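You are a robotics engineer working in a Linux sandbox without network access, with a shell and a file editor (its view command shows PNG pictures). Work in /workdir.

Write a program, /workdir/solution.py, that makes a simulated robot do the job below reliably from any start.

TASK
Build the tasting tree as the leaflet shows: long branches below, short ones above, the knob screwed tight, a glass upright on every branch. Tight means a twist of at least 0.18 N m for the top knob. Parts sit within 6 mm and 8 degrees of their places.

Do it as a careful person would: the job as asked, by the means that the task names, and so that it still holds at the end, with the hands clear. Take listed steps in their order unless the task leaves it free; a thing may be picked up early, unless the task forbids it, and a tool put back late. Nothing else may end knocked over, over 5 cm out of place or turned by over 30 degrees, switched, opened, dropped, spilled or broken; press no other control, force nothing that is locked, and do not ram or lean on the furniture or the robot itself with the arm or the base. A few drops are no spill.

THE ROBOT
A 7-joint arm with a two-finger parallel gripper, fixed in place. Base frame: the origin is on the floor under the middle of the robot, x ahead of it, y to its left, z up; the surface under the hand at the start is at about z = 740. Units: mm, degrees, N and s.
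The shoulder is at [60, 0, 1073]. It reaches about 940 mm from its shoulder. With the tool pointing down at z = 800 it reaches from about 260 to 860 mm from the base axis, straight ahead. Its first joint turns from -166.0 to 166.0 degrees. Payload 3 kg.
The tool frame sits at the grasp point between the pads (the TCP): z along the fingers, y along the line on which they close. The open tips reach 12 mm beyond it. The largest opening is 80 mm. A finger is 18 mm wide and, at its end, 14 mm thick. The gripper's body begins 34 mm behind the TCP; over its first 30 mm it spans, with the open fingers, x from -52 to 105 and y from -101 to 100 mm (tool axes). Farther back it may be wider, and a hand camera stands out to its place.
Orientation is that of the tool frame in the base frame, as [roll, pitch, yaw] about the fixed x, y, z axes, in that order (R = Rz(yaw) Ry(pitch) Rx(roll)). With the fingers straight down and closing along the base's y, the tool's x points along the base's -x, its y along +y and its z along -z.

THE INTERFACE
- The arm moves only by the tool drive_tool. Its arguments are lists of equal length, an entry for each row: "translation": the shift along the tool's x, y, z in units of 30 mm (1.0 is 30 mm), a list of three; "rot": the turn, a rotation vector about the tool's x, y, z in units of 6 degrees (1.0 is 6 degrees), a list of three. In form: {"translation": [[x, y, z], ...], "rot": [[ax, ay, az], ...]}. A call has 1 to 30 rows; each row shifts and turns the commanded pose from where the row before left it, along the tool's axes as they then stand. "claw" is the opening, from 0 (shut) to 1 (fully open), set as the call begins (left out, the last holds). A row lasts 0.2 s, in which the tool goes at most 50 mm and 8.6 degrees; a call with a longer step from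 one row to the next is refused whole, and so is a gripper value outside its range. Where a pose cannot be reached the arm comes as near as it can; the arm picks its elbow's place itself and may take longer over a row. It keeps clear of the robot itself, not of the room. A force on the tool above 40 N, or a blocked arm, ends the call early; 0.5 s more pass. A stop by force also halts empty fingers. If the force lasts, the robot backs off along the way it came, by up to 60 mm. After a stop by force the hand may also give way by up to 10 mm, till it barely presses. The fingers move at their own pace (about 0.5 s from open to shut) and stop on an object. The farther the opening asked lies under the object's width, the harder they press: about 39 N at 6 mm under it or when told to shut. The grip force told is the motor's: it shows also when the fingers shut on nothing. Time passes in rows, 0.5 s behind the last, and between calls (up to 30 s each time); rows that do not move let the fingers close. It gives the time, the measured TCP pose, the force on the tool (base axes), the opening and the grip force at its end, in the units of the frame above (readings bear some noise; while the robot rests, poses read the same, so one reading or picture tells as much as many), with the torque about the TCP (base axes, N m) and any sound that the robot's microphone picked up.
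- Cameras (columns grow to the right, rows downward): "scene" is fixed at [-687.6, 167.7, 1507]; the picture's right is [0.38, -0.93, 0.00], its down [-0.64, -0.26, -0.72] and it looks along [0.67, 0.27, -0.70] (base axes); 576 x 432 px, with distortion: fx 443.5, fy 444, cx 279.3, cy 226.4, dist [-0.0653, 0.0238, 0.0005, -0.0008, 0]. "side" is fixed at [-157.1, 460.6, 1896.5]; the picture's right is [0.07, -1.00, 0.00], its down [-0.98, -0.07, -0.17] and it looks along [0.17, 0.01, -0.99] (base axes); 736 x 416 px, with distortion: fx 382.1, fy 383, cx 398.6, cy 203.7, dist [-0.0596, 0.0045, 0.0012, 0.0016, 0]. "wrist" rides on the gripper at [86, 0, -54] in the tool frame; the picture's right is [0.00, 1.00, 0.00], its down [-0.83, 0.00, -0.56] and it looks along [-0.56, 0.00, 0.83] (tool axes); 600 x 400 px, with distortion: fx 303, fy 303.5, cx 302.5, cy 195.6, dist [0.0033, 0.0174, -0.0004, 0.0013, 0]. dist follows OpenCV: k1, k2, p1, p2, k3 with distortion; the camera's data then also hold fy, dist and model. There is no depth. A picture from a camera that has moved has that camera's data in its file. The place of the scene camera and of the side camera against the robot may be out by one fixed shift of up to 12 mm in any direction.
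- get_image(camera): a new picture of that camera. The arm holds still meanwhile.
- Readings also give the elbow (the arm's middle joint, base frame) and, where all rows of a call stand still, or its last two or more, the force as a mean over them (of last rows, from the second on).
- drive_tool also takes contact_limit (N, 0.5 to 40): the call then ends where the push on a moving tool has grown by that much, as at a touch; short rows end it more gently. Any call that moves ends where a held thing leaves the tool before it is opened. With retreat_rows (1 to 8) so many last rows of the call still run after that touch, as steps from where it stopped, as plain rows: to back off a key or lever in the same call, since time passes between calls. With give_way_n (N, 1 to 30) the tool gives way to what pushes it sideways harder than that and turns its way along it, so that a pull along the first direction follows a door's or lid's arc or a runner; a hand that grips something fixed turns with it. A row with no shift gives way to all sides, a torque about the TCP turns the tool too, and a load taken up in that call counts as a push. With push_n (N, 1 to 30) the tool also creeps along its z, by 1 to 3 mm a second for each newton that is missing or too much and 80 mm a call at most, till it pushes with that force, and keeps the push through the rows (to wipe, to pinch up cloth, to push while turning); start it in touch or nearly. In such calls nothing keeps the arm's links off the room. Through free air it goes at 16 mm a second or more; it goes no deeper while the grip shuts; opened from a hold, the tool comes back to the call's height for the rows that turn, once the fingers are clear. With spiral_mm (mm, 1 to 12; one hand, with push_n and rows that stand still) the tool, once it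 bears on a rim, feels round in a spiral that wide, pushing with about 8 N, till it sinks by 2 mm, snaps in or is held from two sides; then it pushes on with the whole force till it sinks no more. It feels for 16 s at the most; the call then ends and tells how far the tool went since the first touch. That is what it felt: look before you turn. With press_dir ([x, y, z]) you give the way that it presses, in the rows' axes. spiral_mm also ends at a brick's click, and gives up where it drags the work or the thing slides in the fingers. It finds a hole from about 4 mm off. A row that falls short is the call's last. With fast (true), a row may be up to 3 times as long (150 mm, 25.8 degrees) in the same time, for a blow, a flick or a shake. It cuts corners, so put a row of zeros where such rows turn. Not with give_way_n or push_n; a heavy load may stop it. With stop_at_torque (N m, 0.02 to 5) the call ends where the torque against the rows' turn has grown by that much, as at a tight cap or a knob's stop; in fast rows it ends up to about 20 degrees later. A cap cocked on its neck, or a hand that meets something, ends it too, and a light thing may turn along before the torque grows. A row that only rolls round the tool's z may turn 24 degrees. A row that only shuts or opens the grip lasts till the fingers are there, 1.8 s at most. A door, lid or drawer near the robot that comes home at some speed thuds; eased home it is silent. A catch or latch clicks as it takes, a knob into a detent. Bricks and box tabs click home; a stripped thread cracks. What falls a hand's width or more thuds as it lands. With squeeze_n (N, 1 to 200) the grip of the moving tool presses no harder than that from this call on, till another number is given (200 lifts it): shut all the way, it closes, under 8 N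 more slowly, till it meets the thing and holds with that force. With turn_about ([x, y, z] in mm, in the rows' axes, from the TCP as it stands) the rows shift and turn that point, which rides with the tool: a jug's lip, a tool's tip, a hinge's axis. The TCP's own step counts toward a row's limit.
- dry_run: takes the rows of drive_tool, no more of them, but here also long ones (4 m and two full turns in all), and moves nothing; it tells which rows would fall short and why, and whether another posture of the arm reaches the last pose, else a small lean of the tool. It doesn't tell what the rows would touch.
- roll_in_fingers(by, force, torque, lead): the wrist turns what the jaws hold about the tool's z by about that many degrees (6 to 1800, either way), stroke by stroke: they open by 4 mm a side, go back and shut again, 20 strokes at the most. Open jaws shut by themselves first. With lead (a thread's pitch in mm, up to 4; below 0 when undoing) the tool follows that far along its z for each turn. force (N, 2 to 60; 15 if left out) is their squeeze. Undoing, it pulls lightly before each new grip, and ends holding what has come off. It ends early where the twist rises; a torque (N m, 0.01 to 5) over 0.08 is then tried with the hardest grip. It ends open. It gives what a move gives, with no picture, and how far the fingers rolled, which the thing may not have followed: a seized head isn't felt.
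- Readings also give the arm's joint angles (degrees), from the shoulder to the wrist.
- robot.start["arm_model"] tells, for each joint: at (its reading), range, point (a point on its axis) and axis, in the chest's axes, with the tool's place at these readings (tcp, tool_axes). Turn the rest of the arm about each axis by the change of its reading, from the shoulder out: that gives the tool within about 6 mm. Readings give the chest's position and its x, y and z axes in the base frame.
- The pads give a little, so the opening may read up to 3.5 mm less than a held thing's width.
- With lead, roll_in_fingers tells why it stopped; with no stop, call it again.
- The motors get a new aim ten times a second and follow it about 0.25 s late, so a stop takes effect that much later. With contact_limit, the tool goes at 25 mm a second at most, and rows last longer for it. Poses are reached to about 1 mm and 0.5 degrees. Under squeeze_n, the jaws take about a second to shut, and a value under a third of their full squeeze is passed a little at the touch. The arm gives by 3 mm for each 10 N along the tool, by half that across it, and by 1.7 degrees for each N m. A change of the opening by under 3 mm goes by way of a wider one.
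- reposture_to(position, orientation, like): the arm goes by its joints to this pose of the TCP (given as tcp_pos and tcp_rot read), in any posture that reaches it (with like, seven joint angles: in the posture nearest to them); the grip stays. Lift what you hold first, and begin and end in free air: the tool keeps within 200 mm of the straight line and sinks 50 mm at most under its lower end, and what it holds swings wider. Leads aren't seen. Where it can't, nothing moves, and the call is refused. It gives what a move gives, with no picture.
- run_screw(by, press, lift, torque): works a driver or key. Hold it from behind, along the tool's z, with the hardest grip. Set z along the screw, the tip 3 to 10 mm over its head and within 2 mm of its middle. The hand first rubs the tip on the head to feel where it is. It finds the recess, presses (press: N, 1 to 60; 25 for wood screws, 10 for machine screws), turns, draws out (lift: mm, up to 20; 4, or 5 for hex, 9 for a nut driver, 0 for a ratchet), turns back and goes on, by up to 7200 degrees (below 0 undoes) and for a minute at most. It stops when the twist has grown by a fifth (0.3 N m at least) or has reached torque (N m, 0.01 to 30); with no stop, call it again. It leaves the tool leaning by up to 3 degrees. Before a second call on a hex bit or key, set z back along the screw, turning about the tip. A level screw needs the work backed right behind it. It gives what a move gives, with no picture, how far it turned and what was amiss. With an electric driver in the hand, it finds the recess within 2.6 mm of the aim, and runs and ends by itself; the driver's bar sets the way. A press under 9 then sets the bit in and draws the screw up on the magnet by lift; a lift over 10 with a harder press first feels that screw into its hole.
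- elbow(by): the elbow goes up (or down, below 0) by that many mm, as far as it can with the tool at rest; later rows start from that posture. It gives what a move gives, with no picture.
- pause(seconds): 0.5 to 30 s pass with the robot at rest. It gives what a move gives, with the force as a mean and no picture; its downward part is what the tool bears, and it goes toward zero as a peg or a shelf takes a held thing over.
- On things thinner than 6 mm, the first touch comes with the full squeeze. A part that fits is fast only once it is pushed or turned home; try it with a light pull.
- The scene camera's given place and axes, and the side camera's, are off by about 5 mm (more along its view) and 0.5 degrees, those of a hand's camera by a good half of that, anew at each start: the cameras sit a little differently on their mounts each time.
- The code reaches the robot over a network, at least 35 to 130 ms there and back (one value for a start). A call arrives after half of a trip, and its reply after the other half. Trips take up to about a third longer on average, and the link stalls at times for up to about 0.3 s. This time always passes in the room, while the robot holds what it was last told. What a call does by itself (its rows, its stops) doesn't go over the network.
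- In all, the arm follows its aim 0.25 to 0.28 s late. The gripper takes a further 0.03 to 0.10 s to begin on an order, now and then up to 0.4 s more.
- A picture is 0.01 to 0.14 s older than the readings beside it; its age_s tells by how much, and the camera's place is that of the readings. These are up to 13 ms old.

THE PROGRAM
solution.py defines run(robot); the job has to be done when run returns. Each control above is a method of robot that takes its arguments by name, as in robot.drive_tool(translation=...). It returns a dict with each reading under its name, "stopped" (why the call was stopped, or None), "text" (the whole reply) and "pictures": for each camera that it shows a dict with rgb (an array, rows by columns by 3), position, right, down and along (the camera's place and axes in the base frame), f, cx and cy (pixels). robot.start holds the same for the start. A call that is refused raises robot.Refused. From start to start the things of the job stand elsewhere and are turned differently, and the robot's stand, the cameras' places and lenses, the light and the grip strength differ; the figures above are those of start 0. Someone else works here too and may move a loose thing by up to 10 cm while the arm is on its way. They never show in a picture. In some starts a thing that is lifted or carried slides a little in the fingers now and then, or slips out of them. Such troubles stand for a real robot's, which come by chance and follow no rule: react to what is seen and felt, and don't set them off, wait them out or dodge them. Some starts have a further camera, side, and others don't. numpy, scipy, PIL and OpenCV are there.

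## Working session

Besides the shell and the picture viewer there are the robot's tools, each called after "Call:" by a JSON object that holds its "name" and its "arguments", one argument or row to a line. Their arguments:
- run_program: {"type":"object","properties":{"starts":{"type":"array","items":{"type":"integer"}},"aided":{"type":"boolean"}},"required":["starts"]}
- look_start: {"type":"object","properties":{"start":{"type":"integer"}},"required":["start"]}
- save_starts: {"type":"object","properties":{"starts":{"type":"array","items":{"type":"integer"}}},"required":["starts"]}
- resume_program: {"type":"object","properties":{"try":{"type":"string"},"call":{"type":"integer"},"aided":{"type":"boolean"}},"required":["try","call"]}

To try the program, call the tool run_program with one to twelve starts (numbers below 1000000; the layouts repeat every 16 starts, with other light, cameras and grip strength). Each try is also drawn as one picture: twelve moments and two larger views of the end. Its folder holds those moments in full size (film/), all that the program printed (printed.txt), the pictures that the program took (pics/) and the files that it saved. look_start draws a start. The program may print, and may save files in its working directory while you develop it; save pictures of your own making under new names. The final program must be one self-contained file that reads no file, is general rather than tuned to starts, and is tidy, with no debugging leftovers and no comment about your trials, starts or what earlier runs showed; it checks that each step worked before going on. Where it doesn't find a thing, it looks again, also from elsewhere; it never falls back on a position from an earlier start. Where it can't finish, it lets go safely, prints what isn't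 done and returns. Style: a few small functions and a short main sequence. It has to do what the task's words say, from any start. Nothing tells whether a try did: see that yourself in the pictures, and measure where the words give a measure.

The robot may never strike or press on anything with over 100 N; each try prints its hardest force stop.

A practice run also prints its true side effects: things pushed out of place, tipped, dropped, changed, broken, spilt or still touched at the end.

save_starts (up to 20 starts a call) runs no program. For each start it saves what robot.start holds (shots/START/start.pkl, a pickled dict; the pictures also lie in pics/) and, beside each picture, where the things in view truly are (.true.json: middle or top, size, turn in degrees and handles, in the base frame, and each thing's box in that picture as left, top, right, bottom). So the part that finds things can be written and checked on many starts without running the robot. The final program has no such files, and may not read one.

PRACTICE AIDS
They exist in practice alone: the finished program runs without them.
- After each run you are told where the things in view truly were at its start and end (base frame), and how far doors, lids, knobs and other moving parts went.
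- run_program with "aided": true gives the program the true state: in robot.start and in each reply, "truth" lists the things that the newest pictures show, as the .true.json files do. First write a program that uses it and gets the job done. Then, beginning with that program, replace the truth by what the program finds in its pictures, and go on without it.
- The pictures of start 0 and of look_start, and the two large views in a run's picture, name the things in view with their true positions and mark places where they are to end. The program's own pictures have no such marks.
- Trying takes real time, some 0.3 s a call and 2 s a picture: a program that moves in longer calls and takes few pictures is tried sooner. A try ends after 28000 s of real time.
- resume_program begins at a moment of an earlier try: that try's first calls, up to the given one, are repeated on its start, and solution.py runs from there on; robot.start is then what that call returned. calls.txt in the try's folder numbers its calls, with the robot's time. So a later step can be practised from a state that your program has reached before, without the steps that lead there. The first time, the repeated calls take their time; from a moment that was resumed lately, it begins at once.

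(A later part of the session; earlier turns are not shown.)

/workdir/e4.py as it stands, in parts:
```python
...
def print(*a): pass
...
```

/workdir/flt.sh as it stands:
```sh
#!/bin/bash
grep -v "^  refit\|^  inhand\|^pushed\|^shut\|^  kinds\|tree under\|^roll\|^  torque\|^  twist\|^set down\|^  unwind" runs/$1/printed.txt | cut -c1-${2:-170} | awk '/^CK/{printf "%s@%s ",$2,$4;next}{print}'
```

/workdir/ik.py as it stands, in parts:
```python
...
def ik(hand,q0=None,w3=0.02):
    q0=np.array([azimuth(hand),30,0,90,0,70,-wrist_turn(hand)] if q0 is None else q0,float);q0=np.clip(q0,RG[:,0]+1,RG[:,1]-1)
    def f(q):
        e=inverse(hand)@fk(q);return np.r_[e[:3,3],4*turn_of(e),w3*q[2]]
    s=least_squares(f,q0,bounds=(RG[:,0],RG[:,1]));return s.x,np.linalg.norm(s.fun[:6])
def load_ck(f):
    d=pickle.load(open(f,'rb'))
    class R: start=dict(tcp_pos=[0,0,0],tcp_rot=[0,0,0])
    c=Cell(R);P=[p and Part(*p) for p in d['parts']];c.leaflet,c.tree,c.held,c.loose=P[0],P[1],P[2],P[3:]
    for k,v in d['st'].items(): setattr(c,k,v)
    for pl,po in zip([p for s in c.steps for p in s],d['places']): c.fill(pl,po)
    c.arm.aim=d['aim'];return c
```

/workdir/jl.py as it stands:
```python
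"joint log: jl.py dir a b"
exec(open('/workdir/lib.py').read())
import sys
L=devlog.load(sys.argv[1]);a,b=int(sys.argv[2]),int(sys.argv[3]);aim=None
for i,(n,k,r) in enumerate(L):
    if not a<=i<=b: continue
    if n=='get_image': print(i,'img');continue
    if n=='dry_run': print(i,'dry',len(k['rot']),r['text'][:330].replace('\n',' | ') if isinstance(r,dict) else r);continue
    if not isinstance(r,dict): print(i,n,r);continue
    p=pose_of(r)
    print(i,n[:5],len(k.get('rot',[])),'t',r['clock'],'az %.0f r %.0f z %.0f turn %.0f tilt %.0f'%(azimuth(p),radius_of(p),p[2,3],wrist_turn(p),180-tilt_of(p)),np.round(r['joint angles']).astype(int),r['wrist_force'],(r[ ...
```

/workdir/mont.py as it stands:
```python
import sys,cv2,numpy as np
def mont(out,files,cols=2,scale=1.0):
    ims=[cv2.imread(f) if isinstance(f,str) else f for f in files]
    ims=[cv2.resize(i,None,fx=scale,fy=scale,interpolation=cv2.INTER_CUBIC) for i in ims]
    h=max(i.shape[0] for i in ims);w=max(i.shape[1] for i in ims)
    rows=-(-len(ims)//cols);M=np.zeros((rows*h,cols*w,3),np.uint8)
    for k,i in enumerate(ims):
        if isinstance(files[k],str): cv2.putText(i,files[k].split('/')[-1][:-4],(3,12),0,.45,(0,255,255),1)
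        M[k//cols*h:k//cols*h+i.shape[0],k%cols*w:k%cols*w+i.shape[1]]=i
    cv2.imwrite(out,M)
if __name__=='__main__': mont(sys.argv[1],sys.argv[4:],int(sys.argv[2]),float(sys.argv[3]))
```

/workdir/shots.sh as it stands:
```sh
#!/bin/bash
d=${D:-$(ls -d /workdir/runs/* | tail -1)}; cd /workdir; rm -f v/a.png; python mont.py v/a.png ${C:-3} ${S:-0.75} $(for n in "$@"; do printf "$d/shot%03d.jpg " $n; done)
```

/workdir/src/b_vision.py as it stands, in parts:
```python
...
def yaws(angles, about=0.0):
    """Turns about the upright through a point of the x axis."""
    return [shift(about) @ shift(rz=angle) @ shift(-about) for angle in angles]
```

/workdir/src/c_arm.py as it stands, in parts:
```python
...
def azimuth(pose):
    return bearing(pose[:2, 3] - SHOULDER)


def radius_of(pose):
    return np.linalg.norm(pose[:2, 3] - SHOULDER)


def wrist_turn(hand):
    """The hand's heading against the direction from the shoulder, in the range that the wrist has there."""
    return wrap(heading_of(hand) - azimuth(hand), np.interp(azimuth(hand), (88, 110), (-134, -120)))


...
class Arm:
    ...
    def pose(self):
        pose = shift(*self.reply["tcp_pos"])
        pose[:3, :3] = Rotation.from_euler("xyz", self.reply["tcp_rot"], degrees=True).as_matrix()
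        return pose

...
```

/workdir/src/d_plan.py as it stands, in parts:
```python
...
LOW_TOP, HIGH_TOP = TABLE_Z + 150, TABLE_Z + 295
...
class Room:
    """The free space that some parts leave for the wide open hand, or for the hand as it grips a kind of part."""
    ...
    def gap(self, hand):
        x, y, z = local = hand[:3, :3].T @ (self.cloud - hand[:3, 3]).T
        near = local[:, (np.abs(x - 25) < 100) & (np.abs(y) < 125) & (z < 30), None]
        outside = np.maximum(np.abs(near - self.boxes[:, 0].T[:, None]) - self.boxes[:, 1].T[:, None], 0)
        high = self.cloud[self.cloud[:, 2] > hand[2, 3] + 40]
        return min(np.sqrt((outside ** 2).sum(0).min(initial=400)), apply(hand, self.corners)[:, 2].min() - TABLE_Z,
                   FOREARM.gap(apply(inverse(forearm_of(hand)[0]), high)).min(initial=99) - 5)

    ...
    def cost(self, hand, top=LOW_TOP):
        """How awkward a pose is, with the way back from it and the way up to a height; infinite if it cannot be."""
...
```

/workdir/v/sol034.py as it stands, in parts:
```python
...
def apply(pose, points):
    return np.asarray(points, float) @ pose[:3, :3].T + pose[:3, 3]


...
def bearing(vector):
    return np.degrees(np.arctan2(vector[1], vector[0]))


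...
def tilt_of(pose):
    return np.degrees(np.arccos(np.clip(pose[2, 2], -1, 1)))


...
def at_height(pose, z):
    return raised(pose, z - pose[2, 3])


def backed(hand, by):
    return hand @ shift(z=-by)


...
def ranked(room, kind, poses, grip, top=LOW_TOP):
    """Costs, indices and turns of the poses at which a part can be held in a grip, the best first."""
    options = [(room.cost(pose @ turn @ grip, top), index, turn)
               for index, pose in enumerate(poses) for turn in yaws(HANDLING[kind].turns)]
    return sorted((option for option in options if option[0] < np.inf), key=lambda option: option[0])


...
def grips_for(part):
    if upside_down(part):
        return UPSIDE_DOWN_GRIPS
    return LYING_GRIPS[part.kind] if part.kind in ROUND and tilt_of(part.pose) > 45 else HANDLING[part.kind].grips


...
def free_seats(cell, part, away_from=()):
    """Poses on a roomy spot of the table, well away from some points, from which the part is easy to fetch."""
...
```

```bash
cd /workdir; for s in 41 49 50 51 53 54 55 59; do echo "== $s"; ./flt.sh 037_start$s | grep -v "hyp\|way left" | cut -c1-220 | head -40; done
```

```text
== 41
  calibrate foot #0 [-4.34 -1.67  0.32  0.    0.   -0.02] 0.69/1566
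['s', 'l', 'l', 's', 'l', 'l', 's', 's', 'k', 's', 'h', 'g', 'g', 'g', 'g', 'g', 'g', 'g', 'g']
Moving a long branch to a free spot.
spiral t 137.7 F [-0.28 -0.88  1.66] w 7.9 g 31.8 [-0.3  -0.94  1.    0.02 -0.33  0.06] row 5: it sank and bears again, or is h {'the tool went since the first touch': [-
spiral t 224.3 F [ 0.16 -0.46  1.39] w 7.7 g 32.3 [ 0.28 -0.26  0.27 -0.27 -1.09 -0.81] row 5: it sank and bears again, or is h {'the tool went since the first touch': [0
p7_172@172 chest position: [0.1, -0.2, 1073.1]
chest axes: [[1.0, 0.0, 0.0], [0.0, 1.0, 0.0], [0.0, 0.0, 1.0]]
stopped in row 4: the torque grew by the amount asked; the commanded pose is now the measured one
p8_205@205   fell short 227 227 [163.7, -18.7, -72.7, 138.2, -23.6, 49.8, -208.9]
  fell short 227 -133 [163.9, -19.0, -72.9, 138.1, -24.0, 50.4, -208.7]
spiral t 764.8 F [ 0.34 -0.36  1.66] w 7.7 g 32.1 [ 0.4  -1.27  1.26 -0.19  0.29 -0.19] row 5: it sank and bears again, or is h {'the tool went since the first touch': [0
The tree is built, with the knob tight and a glass on every branch.
== 49
  calibrate foot #0 [-1.16 -1.93  0.57  0.    0.   -0.08] 0.72/1555
['l', 's', 's', 's', 'l', 's', 'l', 'l', 'k', 'h', 's', 'g', 'g', 'g', 'g', 'g', 'g', 'g', 'g']
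Moving a short branch to a free spot.
spiral t 221.0 F [-0.25 -0.3   1.34] w 7.7 g 35.8 [-1.41 -0.42 -0.27 -0.64 -0.56  0.15] row 5: it sank and bears again, or is h {'the tool went since the first touch': [-
p3_95@95 Moving a long branch to a free spot.
spiral t 304.7 F [ 0.08 -0.79  1.63] w 7.9 g 35.9 [ 0.4  -0.43 -0.49  0.24 -1.06  0.63] row 5: it sank and bears again, or is h {'the tool went since the first touch': [0
p7_192@192 chest position: [-0.2, 0.1, 1073.0]
chest axes: [[1.0, 0.0, 0.0], [0.0, 1.0, 0.0], [0.0, 0.0, 1.0]]
stopped in row 4: the torque grew by the amount asked; the commanded pose is now the measured one
p13_332@332 Setback: a move was stopped: stopped in row 8: the held thing left the tool; the commanded pose is now the measured one.
  fallen glass #91 [-21.17 -26.57   3.56 -35.91  79.04  39.45] 0.73/440
['g', 'g', 'g', 'g', 'g', 'g']
p18_466@466 Setback: found no glass that can be brought to the tree.
  fallen glass #127 [-18.17 -23.81   3.53 -36.04  79.06  39.55] 0.72/437
['g']
p18_503@503 Setback: found no glass that can be brought to the tree.
  fallen glass #138 [-20.94 -26.65   3.83 -36.    79.13  39.47] 0.72/438
['g']
p18_538@538 Setback: found no glass that can be brought to the tree.
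  fallen glass #149 [-17.97 -23.34   3.59 -36.04  79.11  39.52] 0.73/439
['g']
p18_573@573 Setback: found no glass that can be brought to the tree.
  fallen glass #160 [-21.29 -26.42   3.41 -35.71  78.92  39.35] 0.73/456
['g']
p18_608@608 Setback: found no glass that can be brought to the tree.
  fallen glass #171 [-17.67 -23.4    3.48 -36.05  79.14  39.51] 0.74/435
['g']
p18_643@643 Setback: found no glass that can be brought to the tree.
  fallen glass #182 [-17.99 -23.45   3.98 -36.    79.13  39.47] 0.72/437
['g']
p18_678@678 Setback: found no glass that can be brought to the tree.
  fallen glass #193 [-21.19 -26.65   3.63 -36.07  79.14  39.53] 0.72/440
['g']
p18_713@713 Setback: found no glass that can be brought to the tree.
Not done: 1 x glass not in place.
== 50
  calibrate foot #0 [-1.94  1.48  0.92  0.    0.   -1.34] 0.66/1568
['l', 's', 's', 'l', 'l', 's', 'l', 's', 'k', 's', 'h', 'g', 'g', 'g', 'g', 'g', 'g', 'g', 'g']
Moving a hub to a free spot.
spiral t 172.6 F [-0.5 -0.5  1.1] w 7.8 g 25.6 [ 0.29  0.33  0.54 -0.16  0.08  0.25] row 5: it sank and bears again, or is h {'the tool went since the first touch': [-0.1
spiral t 238.2 F [ 0.   -0.37  2.91] w 7.6 g 26.2 [ 1.15  0.1   3.85 -0.12 -0.24  0.01]  {'the tool went since the first touch': [0.2, -0.1, -2.1]}
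p3_101@101 Moving a long branch to a free spot.
p7_198@198 chest position: [-0.2, -0.1, 1072.8]
chest axes: [[1.0, 0.0, 0.0], [0.0, 1.0, 0.0], [0.0, 0.0, 1.0]]
stopped in row 4: the torque grew by the amount asked; the commanded pose is now the measured one
p7_213@213 Moving a short branch to a free spot.
p10_291@291 Setback: a move was stopped: stopped in row 13: the held thing left the tool; the commanded pose is now the measured one.
['s', 'g', 'g', 'g', 'g', 'g', 'g', 'g', 'g']
p10_319@319 Setback: a move was stopped: stopped in row 20: the held thing left the tool; the commanded pose is now the measured one.
  fallen long branch #78 [-56.35  37.23 -11.32 -21.59  -0.11 -34.39] 0.19/1058
  fallen long branch #79 [-34.54 -16.12 -56.37  32.26 -16.33  63.1 ] 0.11/1016
  fallen long branch #80 [-25.2  -21.74 -17.72  13.15 -28.19  43.9 ] 0.13/904
  fallen long branch #81 [-56.29  31.98 -14.09 -20.63  -2.96 -30.53] 0.19/1068
  fallen long branch #82 [-37.51 -18.53 -53.95  31.74 -11.88  62.32] 0.12/1002
  fallen long branch #83 [-44.97 -26.51 -40.39  32.16   2.78  60.67] 0.13/868
['g', 'g', 'g', 'g', 'g', 'g', 'g', 'g']
p10_417@417 Setback: found no short branch that can be brought to the tree.
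  fallen long branch #87 [-70.01  -7.49 -11.83  -2.08  -3.24   0.22] 0.18/1020
  fallen long branch #88 [-22.45 -19.83 -61.22  13.   -39.5   43.13] 0.06/1061
  fallen long branch #89 [-40.15 -21.8  -40.63  31.74  -0.24  60.56] 0.11/868
  fallen long branch #90 [-57.91  37.6  -11.65 -21.03  -0.38 -34.47] 0.18/1059
  fallen long branch #91 [-10.37  -7.19 -55.08  12.56 -39.48  45.1 ] 0.06/1062
  fallen long branch #92 [-24.13 -19.95 -20.26  16.48 -38.46  43.31] 0.10/961
['g', 'g', 'g', 'g', 'g', 'g', 'g', 'g']
p10_507@507 Setback: found no short branch that can be brought to the tree.
  fallen long branch #96 [-55.96  38.57 -10.54 -21.32   0.56 -35.32] 0.19/1060
  fallen long branch #97 [-36.48 -14.79 -57.35  34.83 -15.32  62.08] 0.11/1044
  fallen long branch #98 [-27.08 -23.48 -15.22  12.98 -28.08  44.15] 0.13/915
  fell short 171 171 [163.8, -43.4, -90.6, 112.7, -55.0, 63.7, -136.2]
  fallen long branch #99 [-63.01  29.98  -2.19   0.57  -1.82 -21.56] 0.21/1014
  fallen long branch #100 [-45.42 -37.07 -54.06   7.05 -15.06  61.82] 0.09/1010
  fallen long branch #101 [-16.7  -12.09 -23.24   9.1  -31.1   44.49] 0.12/961
['g', 'g', 'g', 'g', 'g', 'g', 'g', 'g']
p10_600@600 Setback: found no short branch that can be brought to the tree.
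  fallen long branch #105 [-67.26  -5.28 -12.12  -3.06  -2.79  -1.84] 0.19/1014
  fallen long branch #106 [-36.52 -18.05 -56.63  31.58 -12.4   62.63] 0.12/1001
== 51
  calibrate foot #0 [ 1.87  2.31  0.33  0.    0.   -1.66] 0.70/1584
['l', 's', 'l', 's', 'l', 's', 's', 'l', 'k', 's', 'h', 'g', 'g', 'g', 'g', 'g', 'g', 'g', 'g']
Moving a short branch to a free spot.
Setback: a move was stopped: stopped in row 8: the held thing left the tool; the commanded pose is now the measured one.
['l', 's', 'l', 's', 's', 'l', 's', 'l', 'k', 'g', 'h', 's', 'g', 'g', 'g', 'g', 'g', 'g', 'g']
Moving a glass to a free spot.
p7_200@200 chest position: [0.1, -0.1, 1072.9]
chest axes: [[1.0, 0.0, 0.0], [0.0, 1.0, 0.0], [0.0, 0.0, 1.0]]
stopped in row 4: the torque grew by the amount asked; the commanded pose is now the measured one
p8_235@235 Setback: a move was stopped: stopped in row 11: the held thing left the tool; the commanded pose is now the measured one.
['s', 's', 's', 'g', 'g', 'g', 'g', 'g', 'g', 'g', 'g']
p15_392@392 Setback: the glass did not come up.
  fallen glass #115 [ -4.47   2.45 -15.22  -0.18   0.19  87.73] 0.76/419
['g', 'g', 'g', 'g']
Moving a glass to a free spot.
p18_505@505 Setback: a move was stopped: stopped in row 7: the held thing left the tool; the commanded pose is now the measured one.
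['g']
The tree is built, with the knob tight and a glass on every branch.
== 53
  calibrate foot #0 [-3.24  2.25  0.48  0.    0.   -0.1 ] 0.72/1554
['l', 's', 'l', 'l', 's', 'l', 's', 's', 'k', 's', 'g', 'g', 'g', 'g', 'g', 'g', 'g', 'h', 'g']
Moving a short branch to a free spot.
Setback: the short branch is not where it was.
['l', 'l', 's', 'l', 's', 'l', 's', 's', 'k', 's', 'g', 'g', 'g', 'g', 'g', 'g', 'h', 'g', 'g']
Moving a sleeve to a free spot.
spiral t 180.0 F [ 0.17 -0.79  1.27] w 8.0 g 29.6 [-0.3  -0.26  0.74  0.1  -0.63 -0.11] row 5: it sank and bears again, or is h {'the tool went since the first touch': [-
spiral t 227.5 F [-0.34 -0.64  1.54] w 7.7 g 29.8 [-0.17  0.5  -0.01 -0.07 -1.22 -0.55] row 5: it sank and bears again, or is h {'the tool went since the first touch': [0
Setback: the long branch has moved too far in the fingers.
['s', 'l', 's', 'l', 's', 's', 'k', 's', 'g', 'g', 'g', 'g', 'g', 'g', 'g', 'h', 'g']
Setback: the long branch has moved too far in the fingers.
['l', 's', 's', 's', 'l', 's', 'k', 's', 'g', 'g', 'g', 'g', 'g', 'g', 'g', 'h', 'g']
p3_213@213 Moving a sleeve to a free spot.
spiral t 722.4 F [-0.84 -0.35  2.6 ] w 25.8 g 29.9 [-1.52  1.03  4.62 -0.2  -0.09 -0.02] row 5: it sank and bears again, or is h {'the tool went since the first touch': [
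p7_308@308 chest position: [-0.0, -0.0, 1073.0]
chest axes: [[1.0, 0.0, 0.0], [0.0, 1.0, 0.0], [0.0, 0.0, 1.0]]
stopped in row 4: the torque grew by the amount asked; the commanded pose is now the measured one
p7_323@323 Moving a short branch to a free spot.
p7_337@337 Moving a glass to a free spot.
Moving a short branch to a free spot.
p17_561@561 Setback: a move was stopped: stopped in row 10: the held thing left the tool; the commanded pose is now the measured one.
  fallen glass #148 [  35.23  -12.9     4.22 -114.45   13.74  124.85] 0.75/422
['g', 'g']
Moving a glass to a free spot.
The tree is built, with the knob tight and a glass on every branch.
== 54
  calibrate foot #0 [-1.79  4.24  0.43  0.    0.    0.22] 0.72/1568
['s', 's', 's', 'l', 'l', 'l', 's', 'l', 'k', 's', 'h', 'g', 'g', 'g', 'g', 'g', 'g', 'g', 'g']
Moving a sleeve to a free spot.
Moving a glass to a free spot.
spiral t 163.3 F [-0.68 -0.3   1.45] w 7.6 g 23.9 [-0.07  0.02  1.48 -0.11 -0.68 -0.9 ] row 5: it sank and bears again, or is h {'the tool went since the first touch': [-
p3_117@117 Moving a long branch to a free spot.
spiral t 427.8 F [-0.61  0.    0.42] w 58.9 g 23.9 [-0.84  0.1   0.24 -0.01  0.15  0.06] row 5: it sank and bears again, or is h {'the tool went since the first touch': [
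p7_210@210 chest position: [0.2, 0.0, 1073.0]
chest axes: [[1.0, 0.0, 0.0], [0.0, 1.0, 0.0], [0.0, 0.0, 1.0]]
stopped in row 4: the torque grew by the amount asked; the commanded pose is now the measured one
spiral t 722.0 F [-0.11 -0.73  1.46] w 7.6 g 24.3 [-0.69 -1.12  0.74  0.18  0.54 -0.05] row 5: it sank and bears again, or is h {'the tool went since the first touch': [0
  fell short 226 226 [164.1, -13.7, -68.3, 136.3, -15.6, 48.3, -208.4]
  fell short 226 -134 [91.9, -1.9, -0.6, 127.3, 1.6, 52.1, -209.0]
p16_406@406 Setback: a move was stopped: stopped in row 7: the held thing left the tool; the commanded pose is now the measured one.
['g', 'g', 'g']
The tree is built, with the knob tight and a glass on every branch.
== 55
  calibrate foot #0 [-2.4  -0.65  0.51  0.    0.    0.32] 0.71/1552
['l', 'l', 's', 'l', 's', 's', 's', 'l', 'k', 's', 'h', 'g', 'g', 'g', 'g', 'g', 'g', 'g', 'g']
Moving a glass to a free spot.
spiral t 256.5 F [ 0.37 -0.28  1.42] w 7.7 g 31.0 [ 0.71  0.19  1.64 -0.39 -0.49  0.13] row 5: it sank and bears again, or is h {'the tool went since the first touch': [0
p4_116@116 Setback: a move was stopped: stopped in row 7: the held thing left the tool; the commanded pose is now the measured one.
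['s', 's', 's', 's', 'k', 's', 'h', 'g', 'g', 'g', 'g', 'g', 'g', 'g', 'g']
spiral t 456.6 F [-0.7  -0.44  3.39] w 27.0 g 30.3 [-1.06  0.54  5.11 -0.36  0.19  0.01] row 5: it sank and bears again, or is h {'the tool went since the first touch': [
p7_209@209 chest position: [0.0, 0.0, 1072.9]
chest axes: [[1.0, 0.0, 0.0], [0.0, 1.0, 0.0], [0.0, 0.0, 1.0]]
stopped in row 3: the torque grew by the amount asked; the commanded pose is now the measured one
The tree is built, with the knob tight and a glass on every branch.
== 59
  calibrate foot #0 [2.22 1.48 0.2  0.   0.   0.76] 0.71/1550
['s', 'l', 'l', 's', 's', 's', 'l', 'l', 'k', 's', 'h', 'g', 'g', 'g', 'g', 'g', 'g', 'g', 'g']
Moving a short branch to a free spot.
Moving a hub to a free spot.
spiral t 177.4 F [-0.04 -0.45  1.2 ] w 7.7 g 27.3 [-0.15 -0.44  0.33  0.17 -0.35 -0.14] row 5: it sank and bears again, or is h {'the tool went since the first touch': [-
p1_73@73 Setback: a move was stopped: stopped in row 8: the held thing left the tool; the commanded pose is now the measured one.
['l', 's', 's', 's', 's', 'l', 'l', 'k', 's', 'g', 'h', 'g', 'g', 'g', 'g', 'g', 'g', 'g']
spiral t 534.9 F [0.06 0.64 3.23] w 26.7 g 26.7 [-0.31  0.03  5.75 -0.27  0.15 -0.67] row 5: it sank and bears again, or is h {'the tool went since the first touch': [-0.
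p7_226@226 chest position: [0.0, 0.0, 1072.9]
chest axes: [[1.0, 0.0, 0.0], [0.0, 1.0, 0.0], [0.0, 0.0, 1.0]]
stopped in row 3: the torque grew by the amount asked; the commanded pose is now the measured one
The tree is built, with the knob tight and a glass on every branch.
```

```bash
cd /workdir; D=runs/037_start49 ./shots.sh 91 127 138; cp v/a.png v/b.png; D=runs/037_start50 ./shots.sh 78 79 80 81 82 83; sed -n '/^CK p10_291/,/^CK p10_417/p' runs/037_start50/printed.txt | cut -c1-150 | grep -v hyp; python jl.py runs/037_start50 319 335
```

```text
CK p10_291 call 291 t 790.1 real 1051
  refit short branch #70 [0.11 0.15 0.   0.   0.   0.24] 0.81/224
  kinds short branch dict_values([np.float64(95.02894083019495), np.float64(113.87178504421769)])
shut t 803.9 F [-0.07  0.16 -0.01] w 7.7 g 25.8 [-0.06 -0.28 -0.82 -0.1   0.2  -0.1 ]  
Setback: a move was stopped: stopped in row 13: the held thing left the tool; the commanded pose is now the measured one.
  refit foot #71 [-1.59 -1.24  0.    0.    0.   -0.11] 0.64/5489
  refit foot #72 [1.22 1.03 0.   0.   0.   0.24] 0.67/6059
  refit short branch #73 [-3.73 -0.35  0.76 -0.02 -0.72  3.63] -0.01/767
['s', 'g', 'g', 'g', 'g', 'g', 'g', 'g', 'g']
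CK p10_319 call 319 t 843.1 real 1118
  refit short branch #74 [-0.1   1.48  0.    0.    0.    2.38] 0.82/233
  kinds short branch dict_values([np.float64(98.03184690959125), np.float64(120.55034653085201)])
shut t 868.7 F [-0.16 -0.32  0.63] w 7.7 g 25.7 [-0.43 -0.31  0.88 -0.    0.1   0.13]  
Setback: a move was stopped: stopped in row 20: the held thing left the tool; the commanded pose is now the measured one.
  refit foot #75 [-1.16 -0.8   0.    0.    0.   -0.35] 0.65/5475
  refit foot #76 [1.15 0.75 0.   0.   0.   0.32] 0.68/6069
  refit short branch #77 [-3.12  1.8   0.26 -0.    0.32  4.14] -0.01/769
  fallen long branch #78 [-56.35  37.23 -11.32 -21.59  -0.11 -34.39] 0.19/1058
  fallen long branch #79 [-34.54 -16.12 -56.37  32.26 -16.33  63.1 ] 0.11/1016
  fallen long branch #80 [-25.2  -21.74 -17.72  13.15 -28.19  43.9 ] 0.13/904
  fallen long branch #81 [-56.29  31.98 -14.09 -20.63  -2.96 -30.53] 0.19/1068
  fallen long branch #82 [-37.51 -18.53 -53.95  31.74 -11.88  62.32] 0.12/1002
  fallen long branch #83 [-44.97 -26.51 -40.39  32.16   2.78  60.67] 0.13/868
['g', 'g', 'g', 'g', 'g', 'g', 'g', 'g']
CK p10_417 call 417 t 1285.5 real 2020
319 img
320 dry 8 every row is in reach
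321 dry 10 every row is in reach
322 drive 19 t 859.1 az 76 r 629 z 988 turn 16 tilt 7 [ 68  23  10  99  -6  66 -12] [-1.0, -0.1, -0.6]  
323 drive 18 t 863.3 az 91 r 647 z 831 turn 57 tilt 0 [ 74  38  18 104 -17  41 -46] [-0.3, -0.4, 1.3]  
324 img
325 drive 14 t 867.1 az 91 r 648 z 771 turn 60 tilt 0 [ 74  45  17 102 -20  36 -47] [-0.2, 0.4, -0.5]  
326 drive 4 t 868.7 az 91 r 648 z 771 turn 60 tilt 0 [ 74  45  17 102 -20  36 -47] [-0.2, -0.1, 1.2]  
327 drive 4 t 870.0 az 91 r 649 z 790 turn 60 tilt 0 [ 74  42  18 103 -20  38 -48] [-0.7, 0.0, 0.2]  
328 drive 29 t 874.7 az 76 r 603 z 1000 turn 128 tilt 0 [  48   15   29  112   -9   55 -122] [2.3, -0.3, -0.4] stopped in row 20: the held thing left the tool; the commanded pose is 
329 drive 5 t 876.2 az 76 r 604 z 1000 turn 127 tilt 0 [  49   15   29  112   -9   55 -122] [0.5, 0.2, 0.1]  
330 drive 3 t 877.6 az 76 r 604 z 1000 turn 127 tilt 0 [  49   15   29  112   -9   55 -122] [0.3, 0.0, -0.4]  
331 drive 19 t 882.2 az 85 r 495 z 1184 turn -0 tilt 17 [ 55  -1  30 100   0  98   0] [0.3, -0.3, 1.0]  
332 img
333 drive 8 t 884.5 az 60 r 494 z 1185 turn -0 tilt 17 [ 42  -1  19 100   0  98   0] [0.5, -0.1, 0.8]  
334 img
335 drive 8 t 886.9 az 35 r 497 z 1186 turn -0 tilt 17 [28  0  7 99  0 98  0] [-0.5, 0.6, 0.7]  
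```

View /workdir/v/a.png

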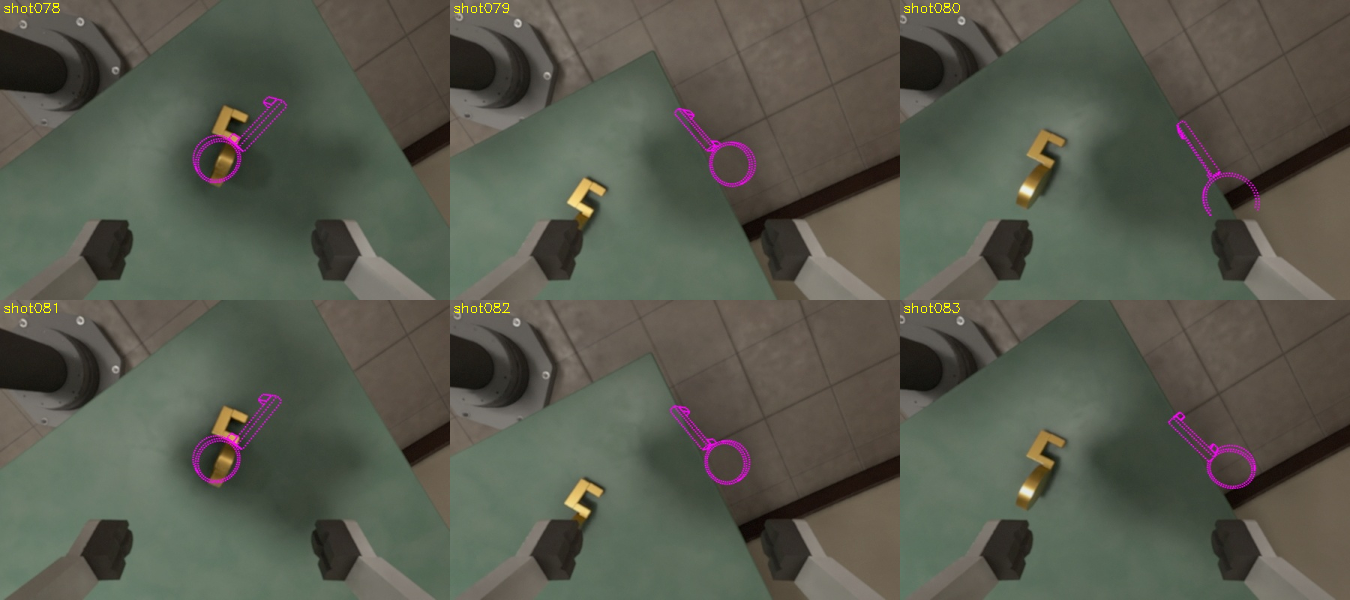

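View /workdir/v/b.png

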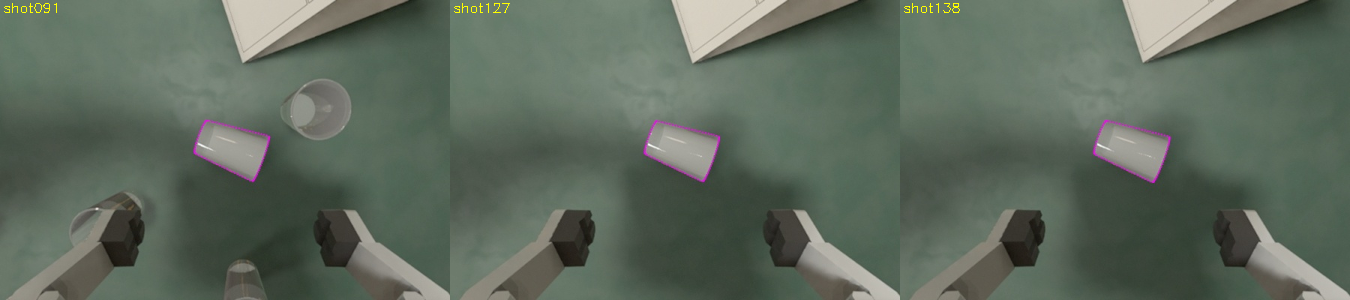

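```bash
cd /workdir; python jl.py runs/037_start49 466 476; cat > t12.py <<'E'
exec(open('/workdir/lib.py').read());exec(open('/workdir/ik.py').read())
d='runs/037_start49';c=load_ck(d+'/p18_466.ck');p=c.loose[0];print(p.at,'az',azimuth(p.pose),'r',radius_of(p.pose),'axis',p.pose[:3,2],bearing(p.pose[:3,2]));print('tree',c.tree.at,'leaflet',c.leaflet.at)
room=Room([c.leaflet,c.tree],'glass');seats=free_seats(c,p);print(seats[0][:3,3])
for g in grips_for(p):
    print([round(o[0],1) for o in ranked(room,'glass',[p.pose],g)][:5],[round(o[0],1) for o in ranked(room,'glass',seats,g,HIGH_TOP)][:5])
    for t in yaws(range(135,230,15)):
        h=p.pose@t@g;print('  tilt %.0f turn %.0f gap %.1f tips %.1f y %.2f'%(180-tilt_of(h),wrist_turn(h),room.gap(h),apply(h,room.tips)[:,2].min()-740,h[2,1]),[ (round(s),round(-f[:3,2]@h[:3,2],2)) for f,s in map(forearm_of,(h,backed(h,60),at_height(h,LOW_TOP)))],room.cost(h))
E
python t12.py
```

```text
466 img
467 drive 8 t 1218.2 az 78 r 521 z 1091 turn 45 tilt 0 [ 42  -7  36 122   4  64 -48] [0.1, 0.3, 0.8]  
468 repos 0 t 1220.1 az 78 r 520 z 1090 turn 45 tilt 0 [ 79  -6   0 122   0  63 -45] [0.5, -0.4, 0.4]  
469 drive 5 t 1221.8 az 78 r 520 z 1090 turn 45 tilt 0 [ 79  -6   0 122   0  63 -45] [0.2, 0.4, -0.1]  
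470 drive 3 t 1223.0 az 78 r 520 z 1090 turn 45 tilt 0 [ 79  -6   0 122   0  63 -45] [-0.1, -0.7, -0.2]  
471 drive 10 t 1225.9 az 110 r 493 z 1186 turn 0 tilt 17 [ 90  -1  20 100   0  97   0] [-0.1, -0.3, -0.2]  
472 img
473 drive 8 t 1228.4 az 85 r 496 z 1184 turn 0 tilt 17 [ 75   0  10 100   0  98   0] [-0.6, 0.3, -0.6]  
474 img
475 drive 8 t 1231.0 az 60 r 495 z 1184 turn -0 tilt 17 [ 61   0  -1 100   0  98   0] [-0.1, 0.0, -1.2]  
476 img
[448.2  629.6  760.12] az 58.343122183925864 r 739.6616212075334 axis [0.65 0.75 0.09] 48.86887509718435
tree [100.73 546.73 740.57] leaflet [180.38 712.82 740.  ]
[420.   480.   740.57]
[] [np.float64(2.9), np.float64(3.3), np.float64(4.7), np.float64(16.1), np.float64(29.2)]
  tilt 47 turn 166 gap -27.2 tips -19.0 y 0.70 [(-105, np.float64(0.75)), (-132, np.float64(0.73)), (-96, np.float64(0.68))] inf
  tilt 34 turn 168 gap -2.5 tips -10.6 y 0.50 [(-84, np.float64(0.87)), (-106, np.float64(0.85)), (-78, np.float64(0.81))] inf
  tilt 24 turn 170 gap 0.0 tips 0.1 y 0.26 [(-67, np.float64(0.95)), (-85, np.float64(0.93)), (-64, np.float64(0.9))] inf
  tilt 19 turn 171 gap 7.8 tips 12.6 y 0.00 [(-56, np.float64(0.98)), (-71, np.float64(0.96)), (-53, np.float64(0.93))] inf
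  tilt 24 turn 173 gap 20.0 tips 0.1 y -0.26 [(-52, np.float64(0.95)), (-66, np.float64(0.93)), (-47, np.float64(0.9))] inf
  tilt 34 turn 174 gap -2.5 tips -10.6 y -0.50 [(-54, np.float64(0.86)), (-68, np.float64(0.85)), (-46, np.float64(0.82))] inf
  tilt 47 turn 177 gap -27.2 tips -19.0 y -0.70 [(-62, np.float64(0.73)), (-79, np.float64(0.72)), (-50, np.float64(0.69))] inf
[] [np.float64(8.3), np.float64(9.5), np.float64(10.3), np.float64(22.4)]
  tilt 45 turn 166 gap -24.2 tips -18.3 y 0.70 [(-76, np.float64(0.76)), (-97, np.float64(0.74)), (-66, np.float64(0.71))] inf
  tilt 31 turn 168 gap 0.0 tips -9.9 y 0.50 [(-54, np.float64(0.89)), (-69, np.float64(0.87)), (-48, np.float64(0.85))] inf
  tilt 18 turn 170 gap 0.0 tips 0.9 y 0.26 [(-37, np.float64(0.97)), (-47, np.float64(0.96)), (-33, np.float64(0.94))] inf
  tilt 11 turn 171 gap 7.8 tips 13.4 y 0.00 [(-26, np.float64(1.0)), (-32, np.float64(0.99)), (-22, np.float64(0.97))] inf
  tilt 18 turn 173 gap 20.0 tips 0.9 y -0.26 [(-21, np.float64(0.96)), (-26, np.float64(0.96)), (-16, np.float64(0.94))] inf
  tilt 31 turn 174 gap 1.3 tips -9.9 y -0.50 [(-23, np.float64(0.87)), (-29, np.float64(0.87)), (-15, np.float64(0.85))] inf
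  tilt 45 turn 177 gap -24.2 tips -18.3 y -0.70 [(-32, np.float64(0.73)), (-41, np.float64(0.73)), (-19, np.float64(0.71))] inf
```

```bash
cd /workdir; grep -h "way left" runs/037_*/printed.txt | awk '{printf "%s ",$3}'; echo; for s in 41 49 50 51 53 54 55 59; do awk -v s=$s '{a[NR]=$0} /way left/{ if ($3>3.3) {print "== " s; for(i=NR-7;i<=NR;i++) if (a[i] !~ /hyp/) print substr(a[i],1,125); getline; print substr($0,1,125)}}' runs/037_start$s/printed.txt; done; grep -B4 "did not come up" runs/037_start51/printed.txt | cut -c1-150; python jl.py runs/037_start51 397 402
```

```text
2.4 1.4 2.1 2.1 1.5 0.8 1.2 0.5 2.1 1.8 1.4 1.2 1.6 0.7 0.5 1.0 1.9 0.9 3.3 0.4 1.2 1.1 -1.7 2.5 0.4 1.4 0.9 1.5 0.8 1.7 1.5 2.3 1.9 12.6 1.9 2.1 1.1 2.0 0.7 0.7 3.8 1.3 2.5 -3.5 1.0 1.5 0.1 -2.9 0.5 1.5 2.8 2.1 2.9 1.3 0.4 0.9 1.5 1.4 1.5 1.7 1.4 1.4 1.6 1.2 0.9 
== 53
  inhand long branch #28 [ 0.07 -0.35  0.63 -0.22  0.05  0.02] 0.70/162
  tree under the hand 0.68/237
pushed t 273.3 F [-0.8  0.3 -0.6] w 7.5 g 30.1 [-0.2   0.46 19.14 -0.17  0.69 -0.11] row 6: the force on the tool changed by 
pushed t 275.3 F [ 0.2  1.  -0.3] w 7.5 g 30.1 [-0.3   1.66 16.44 -0.17  0.39 -0.11] row 7: the force on the tool changed by 
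pushed t 280.0 F [-0.5  1.2  2.6] w 7.5 g 30.0 [-0.3   2.56 -1.26 -0.07 -1.81  0.3 ]  
  inhand long branch #29 [-4.08 -0.45 12.12 -0.14 11.7   0.28] 0.69/152
  way left 12.6
   hyp 0 0.79 4.5
== 54
  inhand long branch #12 [ 0.04 -0.7  -0.34  0.02 -0.09  0.65] 0.65/178
  tree under the hand 0.62/81
pushed t 156.7 F [-0.3  0.  -0.3] w 7.6 g 24.0 [-0.07  0.02 18.88  0.3   0.62  0.23] row 6: the force on the tool changed by 
pushed t 158.2 F [-1.   0.4 -0.3] w 7.6 g 23.8 [ 0.13  0.42 17.48  0.13  0.32  0.05] row 5: the force on the tool changed by 
spiral t 163.3 F [-0.68 -0.3   1.45] w 7.6 g 23.9 [-0.07  0.02  1.48 -0.11 -0.68 -0.9 ] row 5: it sank and bears again, or is
  inhand long branch #13 [-0.77 -0.27  1.85 -0.27  1.99  0.05] 0.67/179
  way left 3.8
pushed t 165.3 F [-0.1  0.9 -0.6] w 7.6 g 24.1 [-0.63 -0.9   1.21 -0.21  0.23 -0.1 ] row 7: the force on the tool changed by 
  refit glass #103 [ 0.61  0.49  0.91  0.03  0.8  -0.  ] 0.76/100
CK p15_392 call 392 t 1028.5 real 1336
  refit glass #104 [-0.14  0.24  0.    0.    0.    0.  ] 0.73/128
shut t 1045.6 F [ 0.08 -0.21  0.01] w 51.0 g 20.9 [ 0.35  0.58  0.77  0.1   0.2  -0.  ]  
Setback: the glass did not come up.
397 img
398 drive 13 t 1044.0 az 52 r 517 z 801 turn 53 tilt 0 [ 40  24  10 133 -11  24 -46] [-0.4, -0.2, -0.8]  
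399 drive 4 t 1045.6 az 52 r 517 z 801 turn 53 tilt 0 [ 40  24  10 133 -11  24 -46] [0.1, 0.4, -0.2]  
400 drive 4 t 1048.0 az 51 r 518 z 820 turn 54 tilt 0 [ 39  22  11 133 -10  26 -46] [-0.1, -0.1, 0.4] stopped in row 4: the held thing left the tool; the commanded pose is  
401 drive 5 t 1049.5 az 51 r 518 z 820 turn 54 tilt 0 [ 39  22  11 133 -10  26 -46] [0.6, 0.3, -0.2]  
402 drive 3 t 1050.9 az 52 r 518 z 820 turn 53 tilt 0 [ 39  22  11 133 -10  26 -46] [0.1, 0.1, -0.5]  
```

```bash
cd /workdir; cat x_scen.py; grep -c "held thing left" runs/0[23]*/printed.txt | grep -v ":0" | tr '\n' ' '
```

```text
_build=build
def which(robot):
    import glob
    for f in glob.glob('/workdir/shots/*/start.pkl'):
        s=pickle.load(open(f,'rb'))
        if s['pictures']['wrist']['f']==robot.start['pictures']['wrist']['f'] and s['pictures']['scene']['f']==robot.start['pictures']['scene']['f']: return int(f.split('/')[-2])
DONE=[]
def first(cell,kind): return [p for p in cell.loose if p.kind==kind and not p.fallen and not p.parked][0]
def put(cell,part,grips_,poses,drop=0):
    spot=free_seats(cell,part)[0][:3,3].copy();spot[2]=cell.tree.at[2]
    seats=[shift(*spot,rz=a)@poses for a in range(0,360,30)]
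    plan=make_plan(cell,part,seats,grips_,[p for p in cell.loose if p is not part])
    if not plan and not part.parked and not part.fallen and park(cell,part): return put(cell,part,grips_,poses,drop)
    if not plan: print('no scenario plan');return
    pick(cell,part,plan);seat=seats[plan.index]@plan.turn
    if drop: cell.travel(raised(seat@cell.grip,drop));cell.arm.rest(4,claw=HANDLING[part.kind].opening/80);cell.held=None
    else: set_down(cell,seat@cell.grip)
    part.pose=seat;part.fallen=True;cell.loose.append(part)
def scenario(cell,n):
    if n==17:
        room=Room(cell.besides(cell.tree));foot=cell.tree.pose
        ways=[w for w in sorted(mesh(75,15.),key=lambda w:-np.linalg.norm(w)) if np.linalg.norm(w)<80 and all(room.gap_round('foot',shift(*w*t)@foot)>6 for t in (.25,.5,.75,1)) and inset(cell,(foot[:3,3]+w)[None,:2])[0]>90]
        print('WAY',ways[0]);shift_foot(cell,ways[0])
    if n in (35,101):
        put(cell,first(cell,'knob'),grips((0,0,26),[0],(30,40,20)),shift(z=17,ry=75)@shift(z=-20))
    if n==35:
        cell.survey();k=[p for p in cell.loose if p.kind=='knob'][0];print('KNOB',tilt_of(k.pose))
        put(cell,k,UPSIDE_DOWN_GRIPS,shift(z=23,ry=150)@shift(z=-20))
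    if n==-1:
        put(cell,first(cell,'glass'),grips((0,0,55),[0],(30,40,20)),shift(z=28,ry=70)@shift(z=-40))
    if n==230:
        put(cell,first(cell,'sleeve'),grips((0,0,60),[0],(30,40,20)),shift(z=22,ry=70)@shift(z=-35))
        for kind in ('long branch','short branch','hub'):
            p=first(cell,kind);put(cell,p,grips_for(p),np.eye(4),200)
class Over(BaseException): pass
_adv=advance
def advance(cell):
    if 0: print([(p.kind,p.fallen,round(tilt_of(p.pose))) for p in cell.loose],cell.missing());raise Over
    _adv(cell)
def build(cell):
    if not DONE:
        n=which(cell.robot)
        if n: clear_hand(cell);cell.survey()
        print('SCENARIO',n);DONE.append(n);scenario(cell,n)
    _build(cell)
_run=run
def run(robot):
    try: _run(robot)
    except Over: pass
runs/025_start20/printed.txt:1 runs/028_start21/printed.txt:3 runs/028_start26/printed.txt:1 runs/028_start29/printed.txt:2 runs/032_start101/printed.txt:2 runs/032_start34/printed.txt:2 runs/034_start32/printed.txt:1 runs/036_start19/printed.txt:2 runs/037_start49/printed.txt:1 runs/037_start50/printed.txt:2 runs/037_start51/printed.txt:3 runs/037_start53/printed.txt:1 runs/037_start54/printed.txt:1 runs/037_start55/printed.txt:1 runs/037_start59/printed.txt:1 
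```

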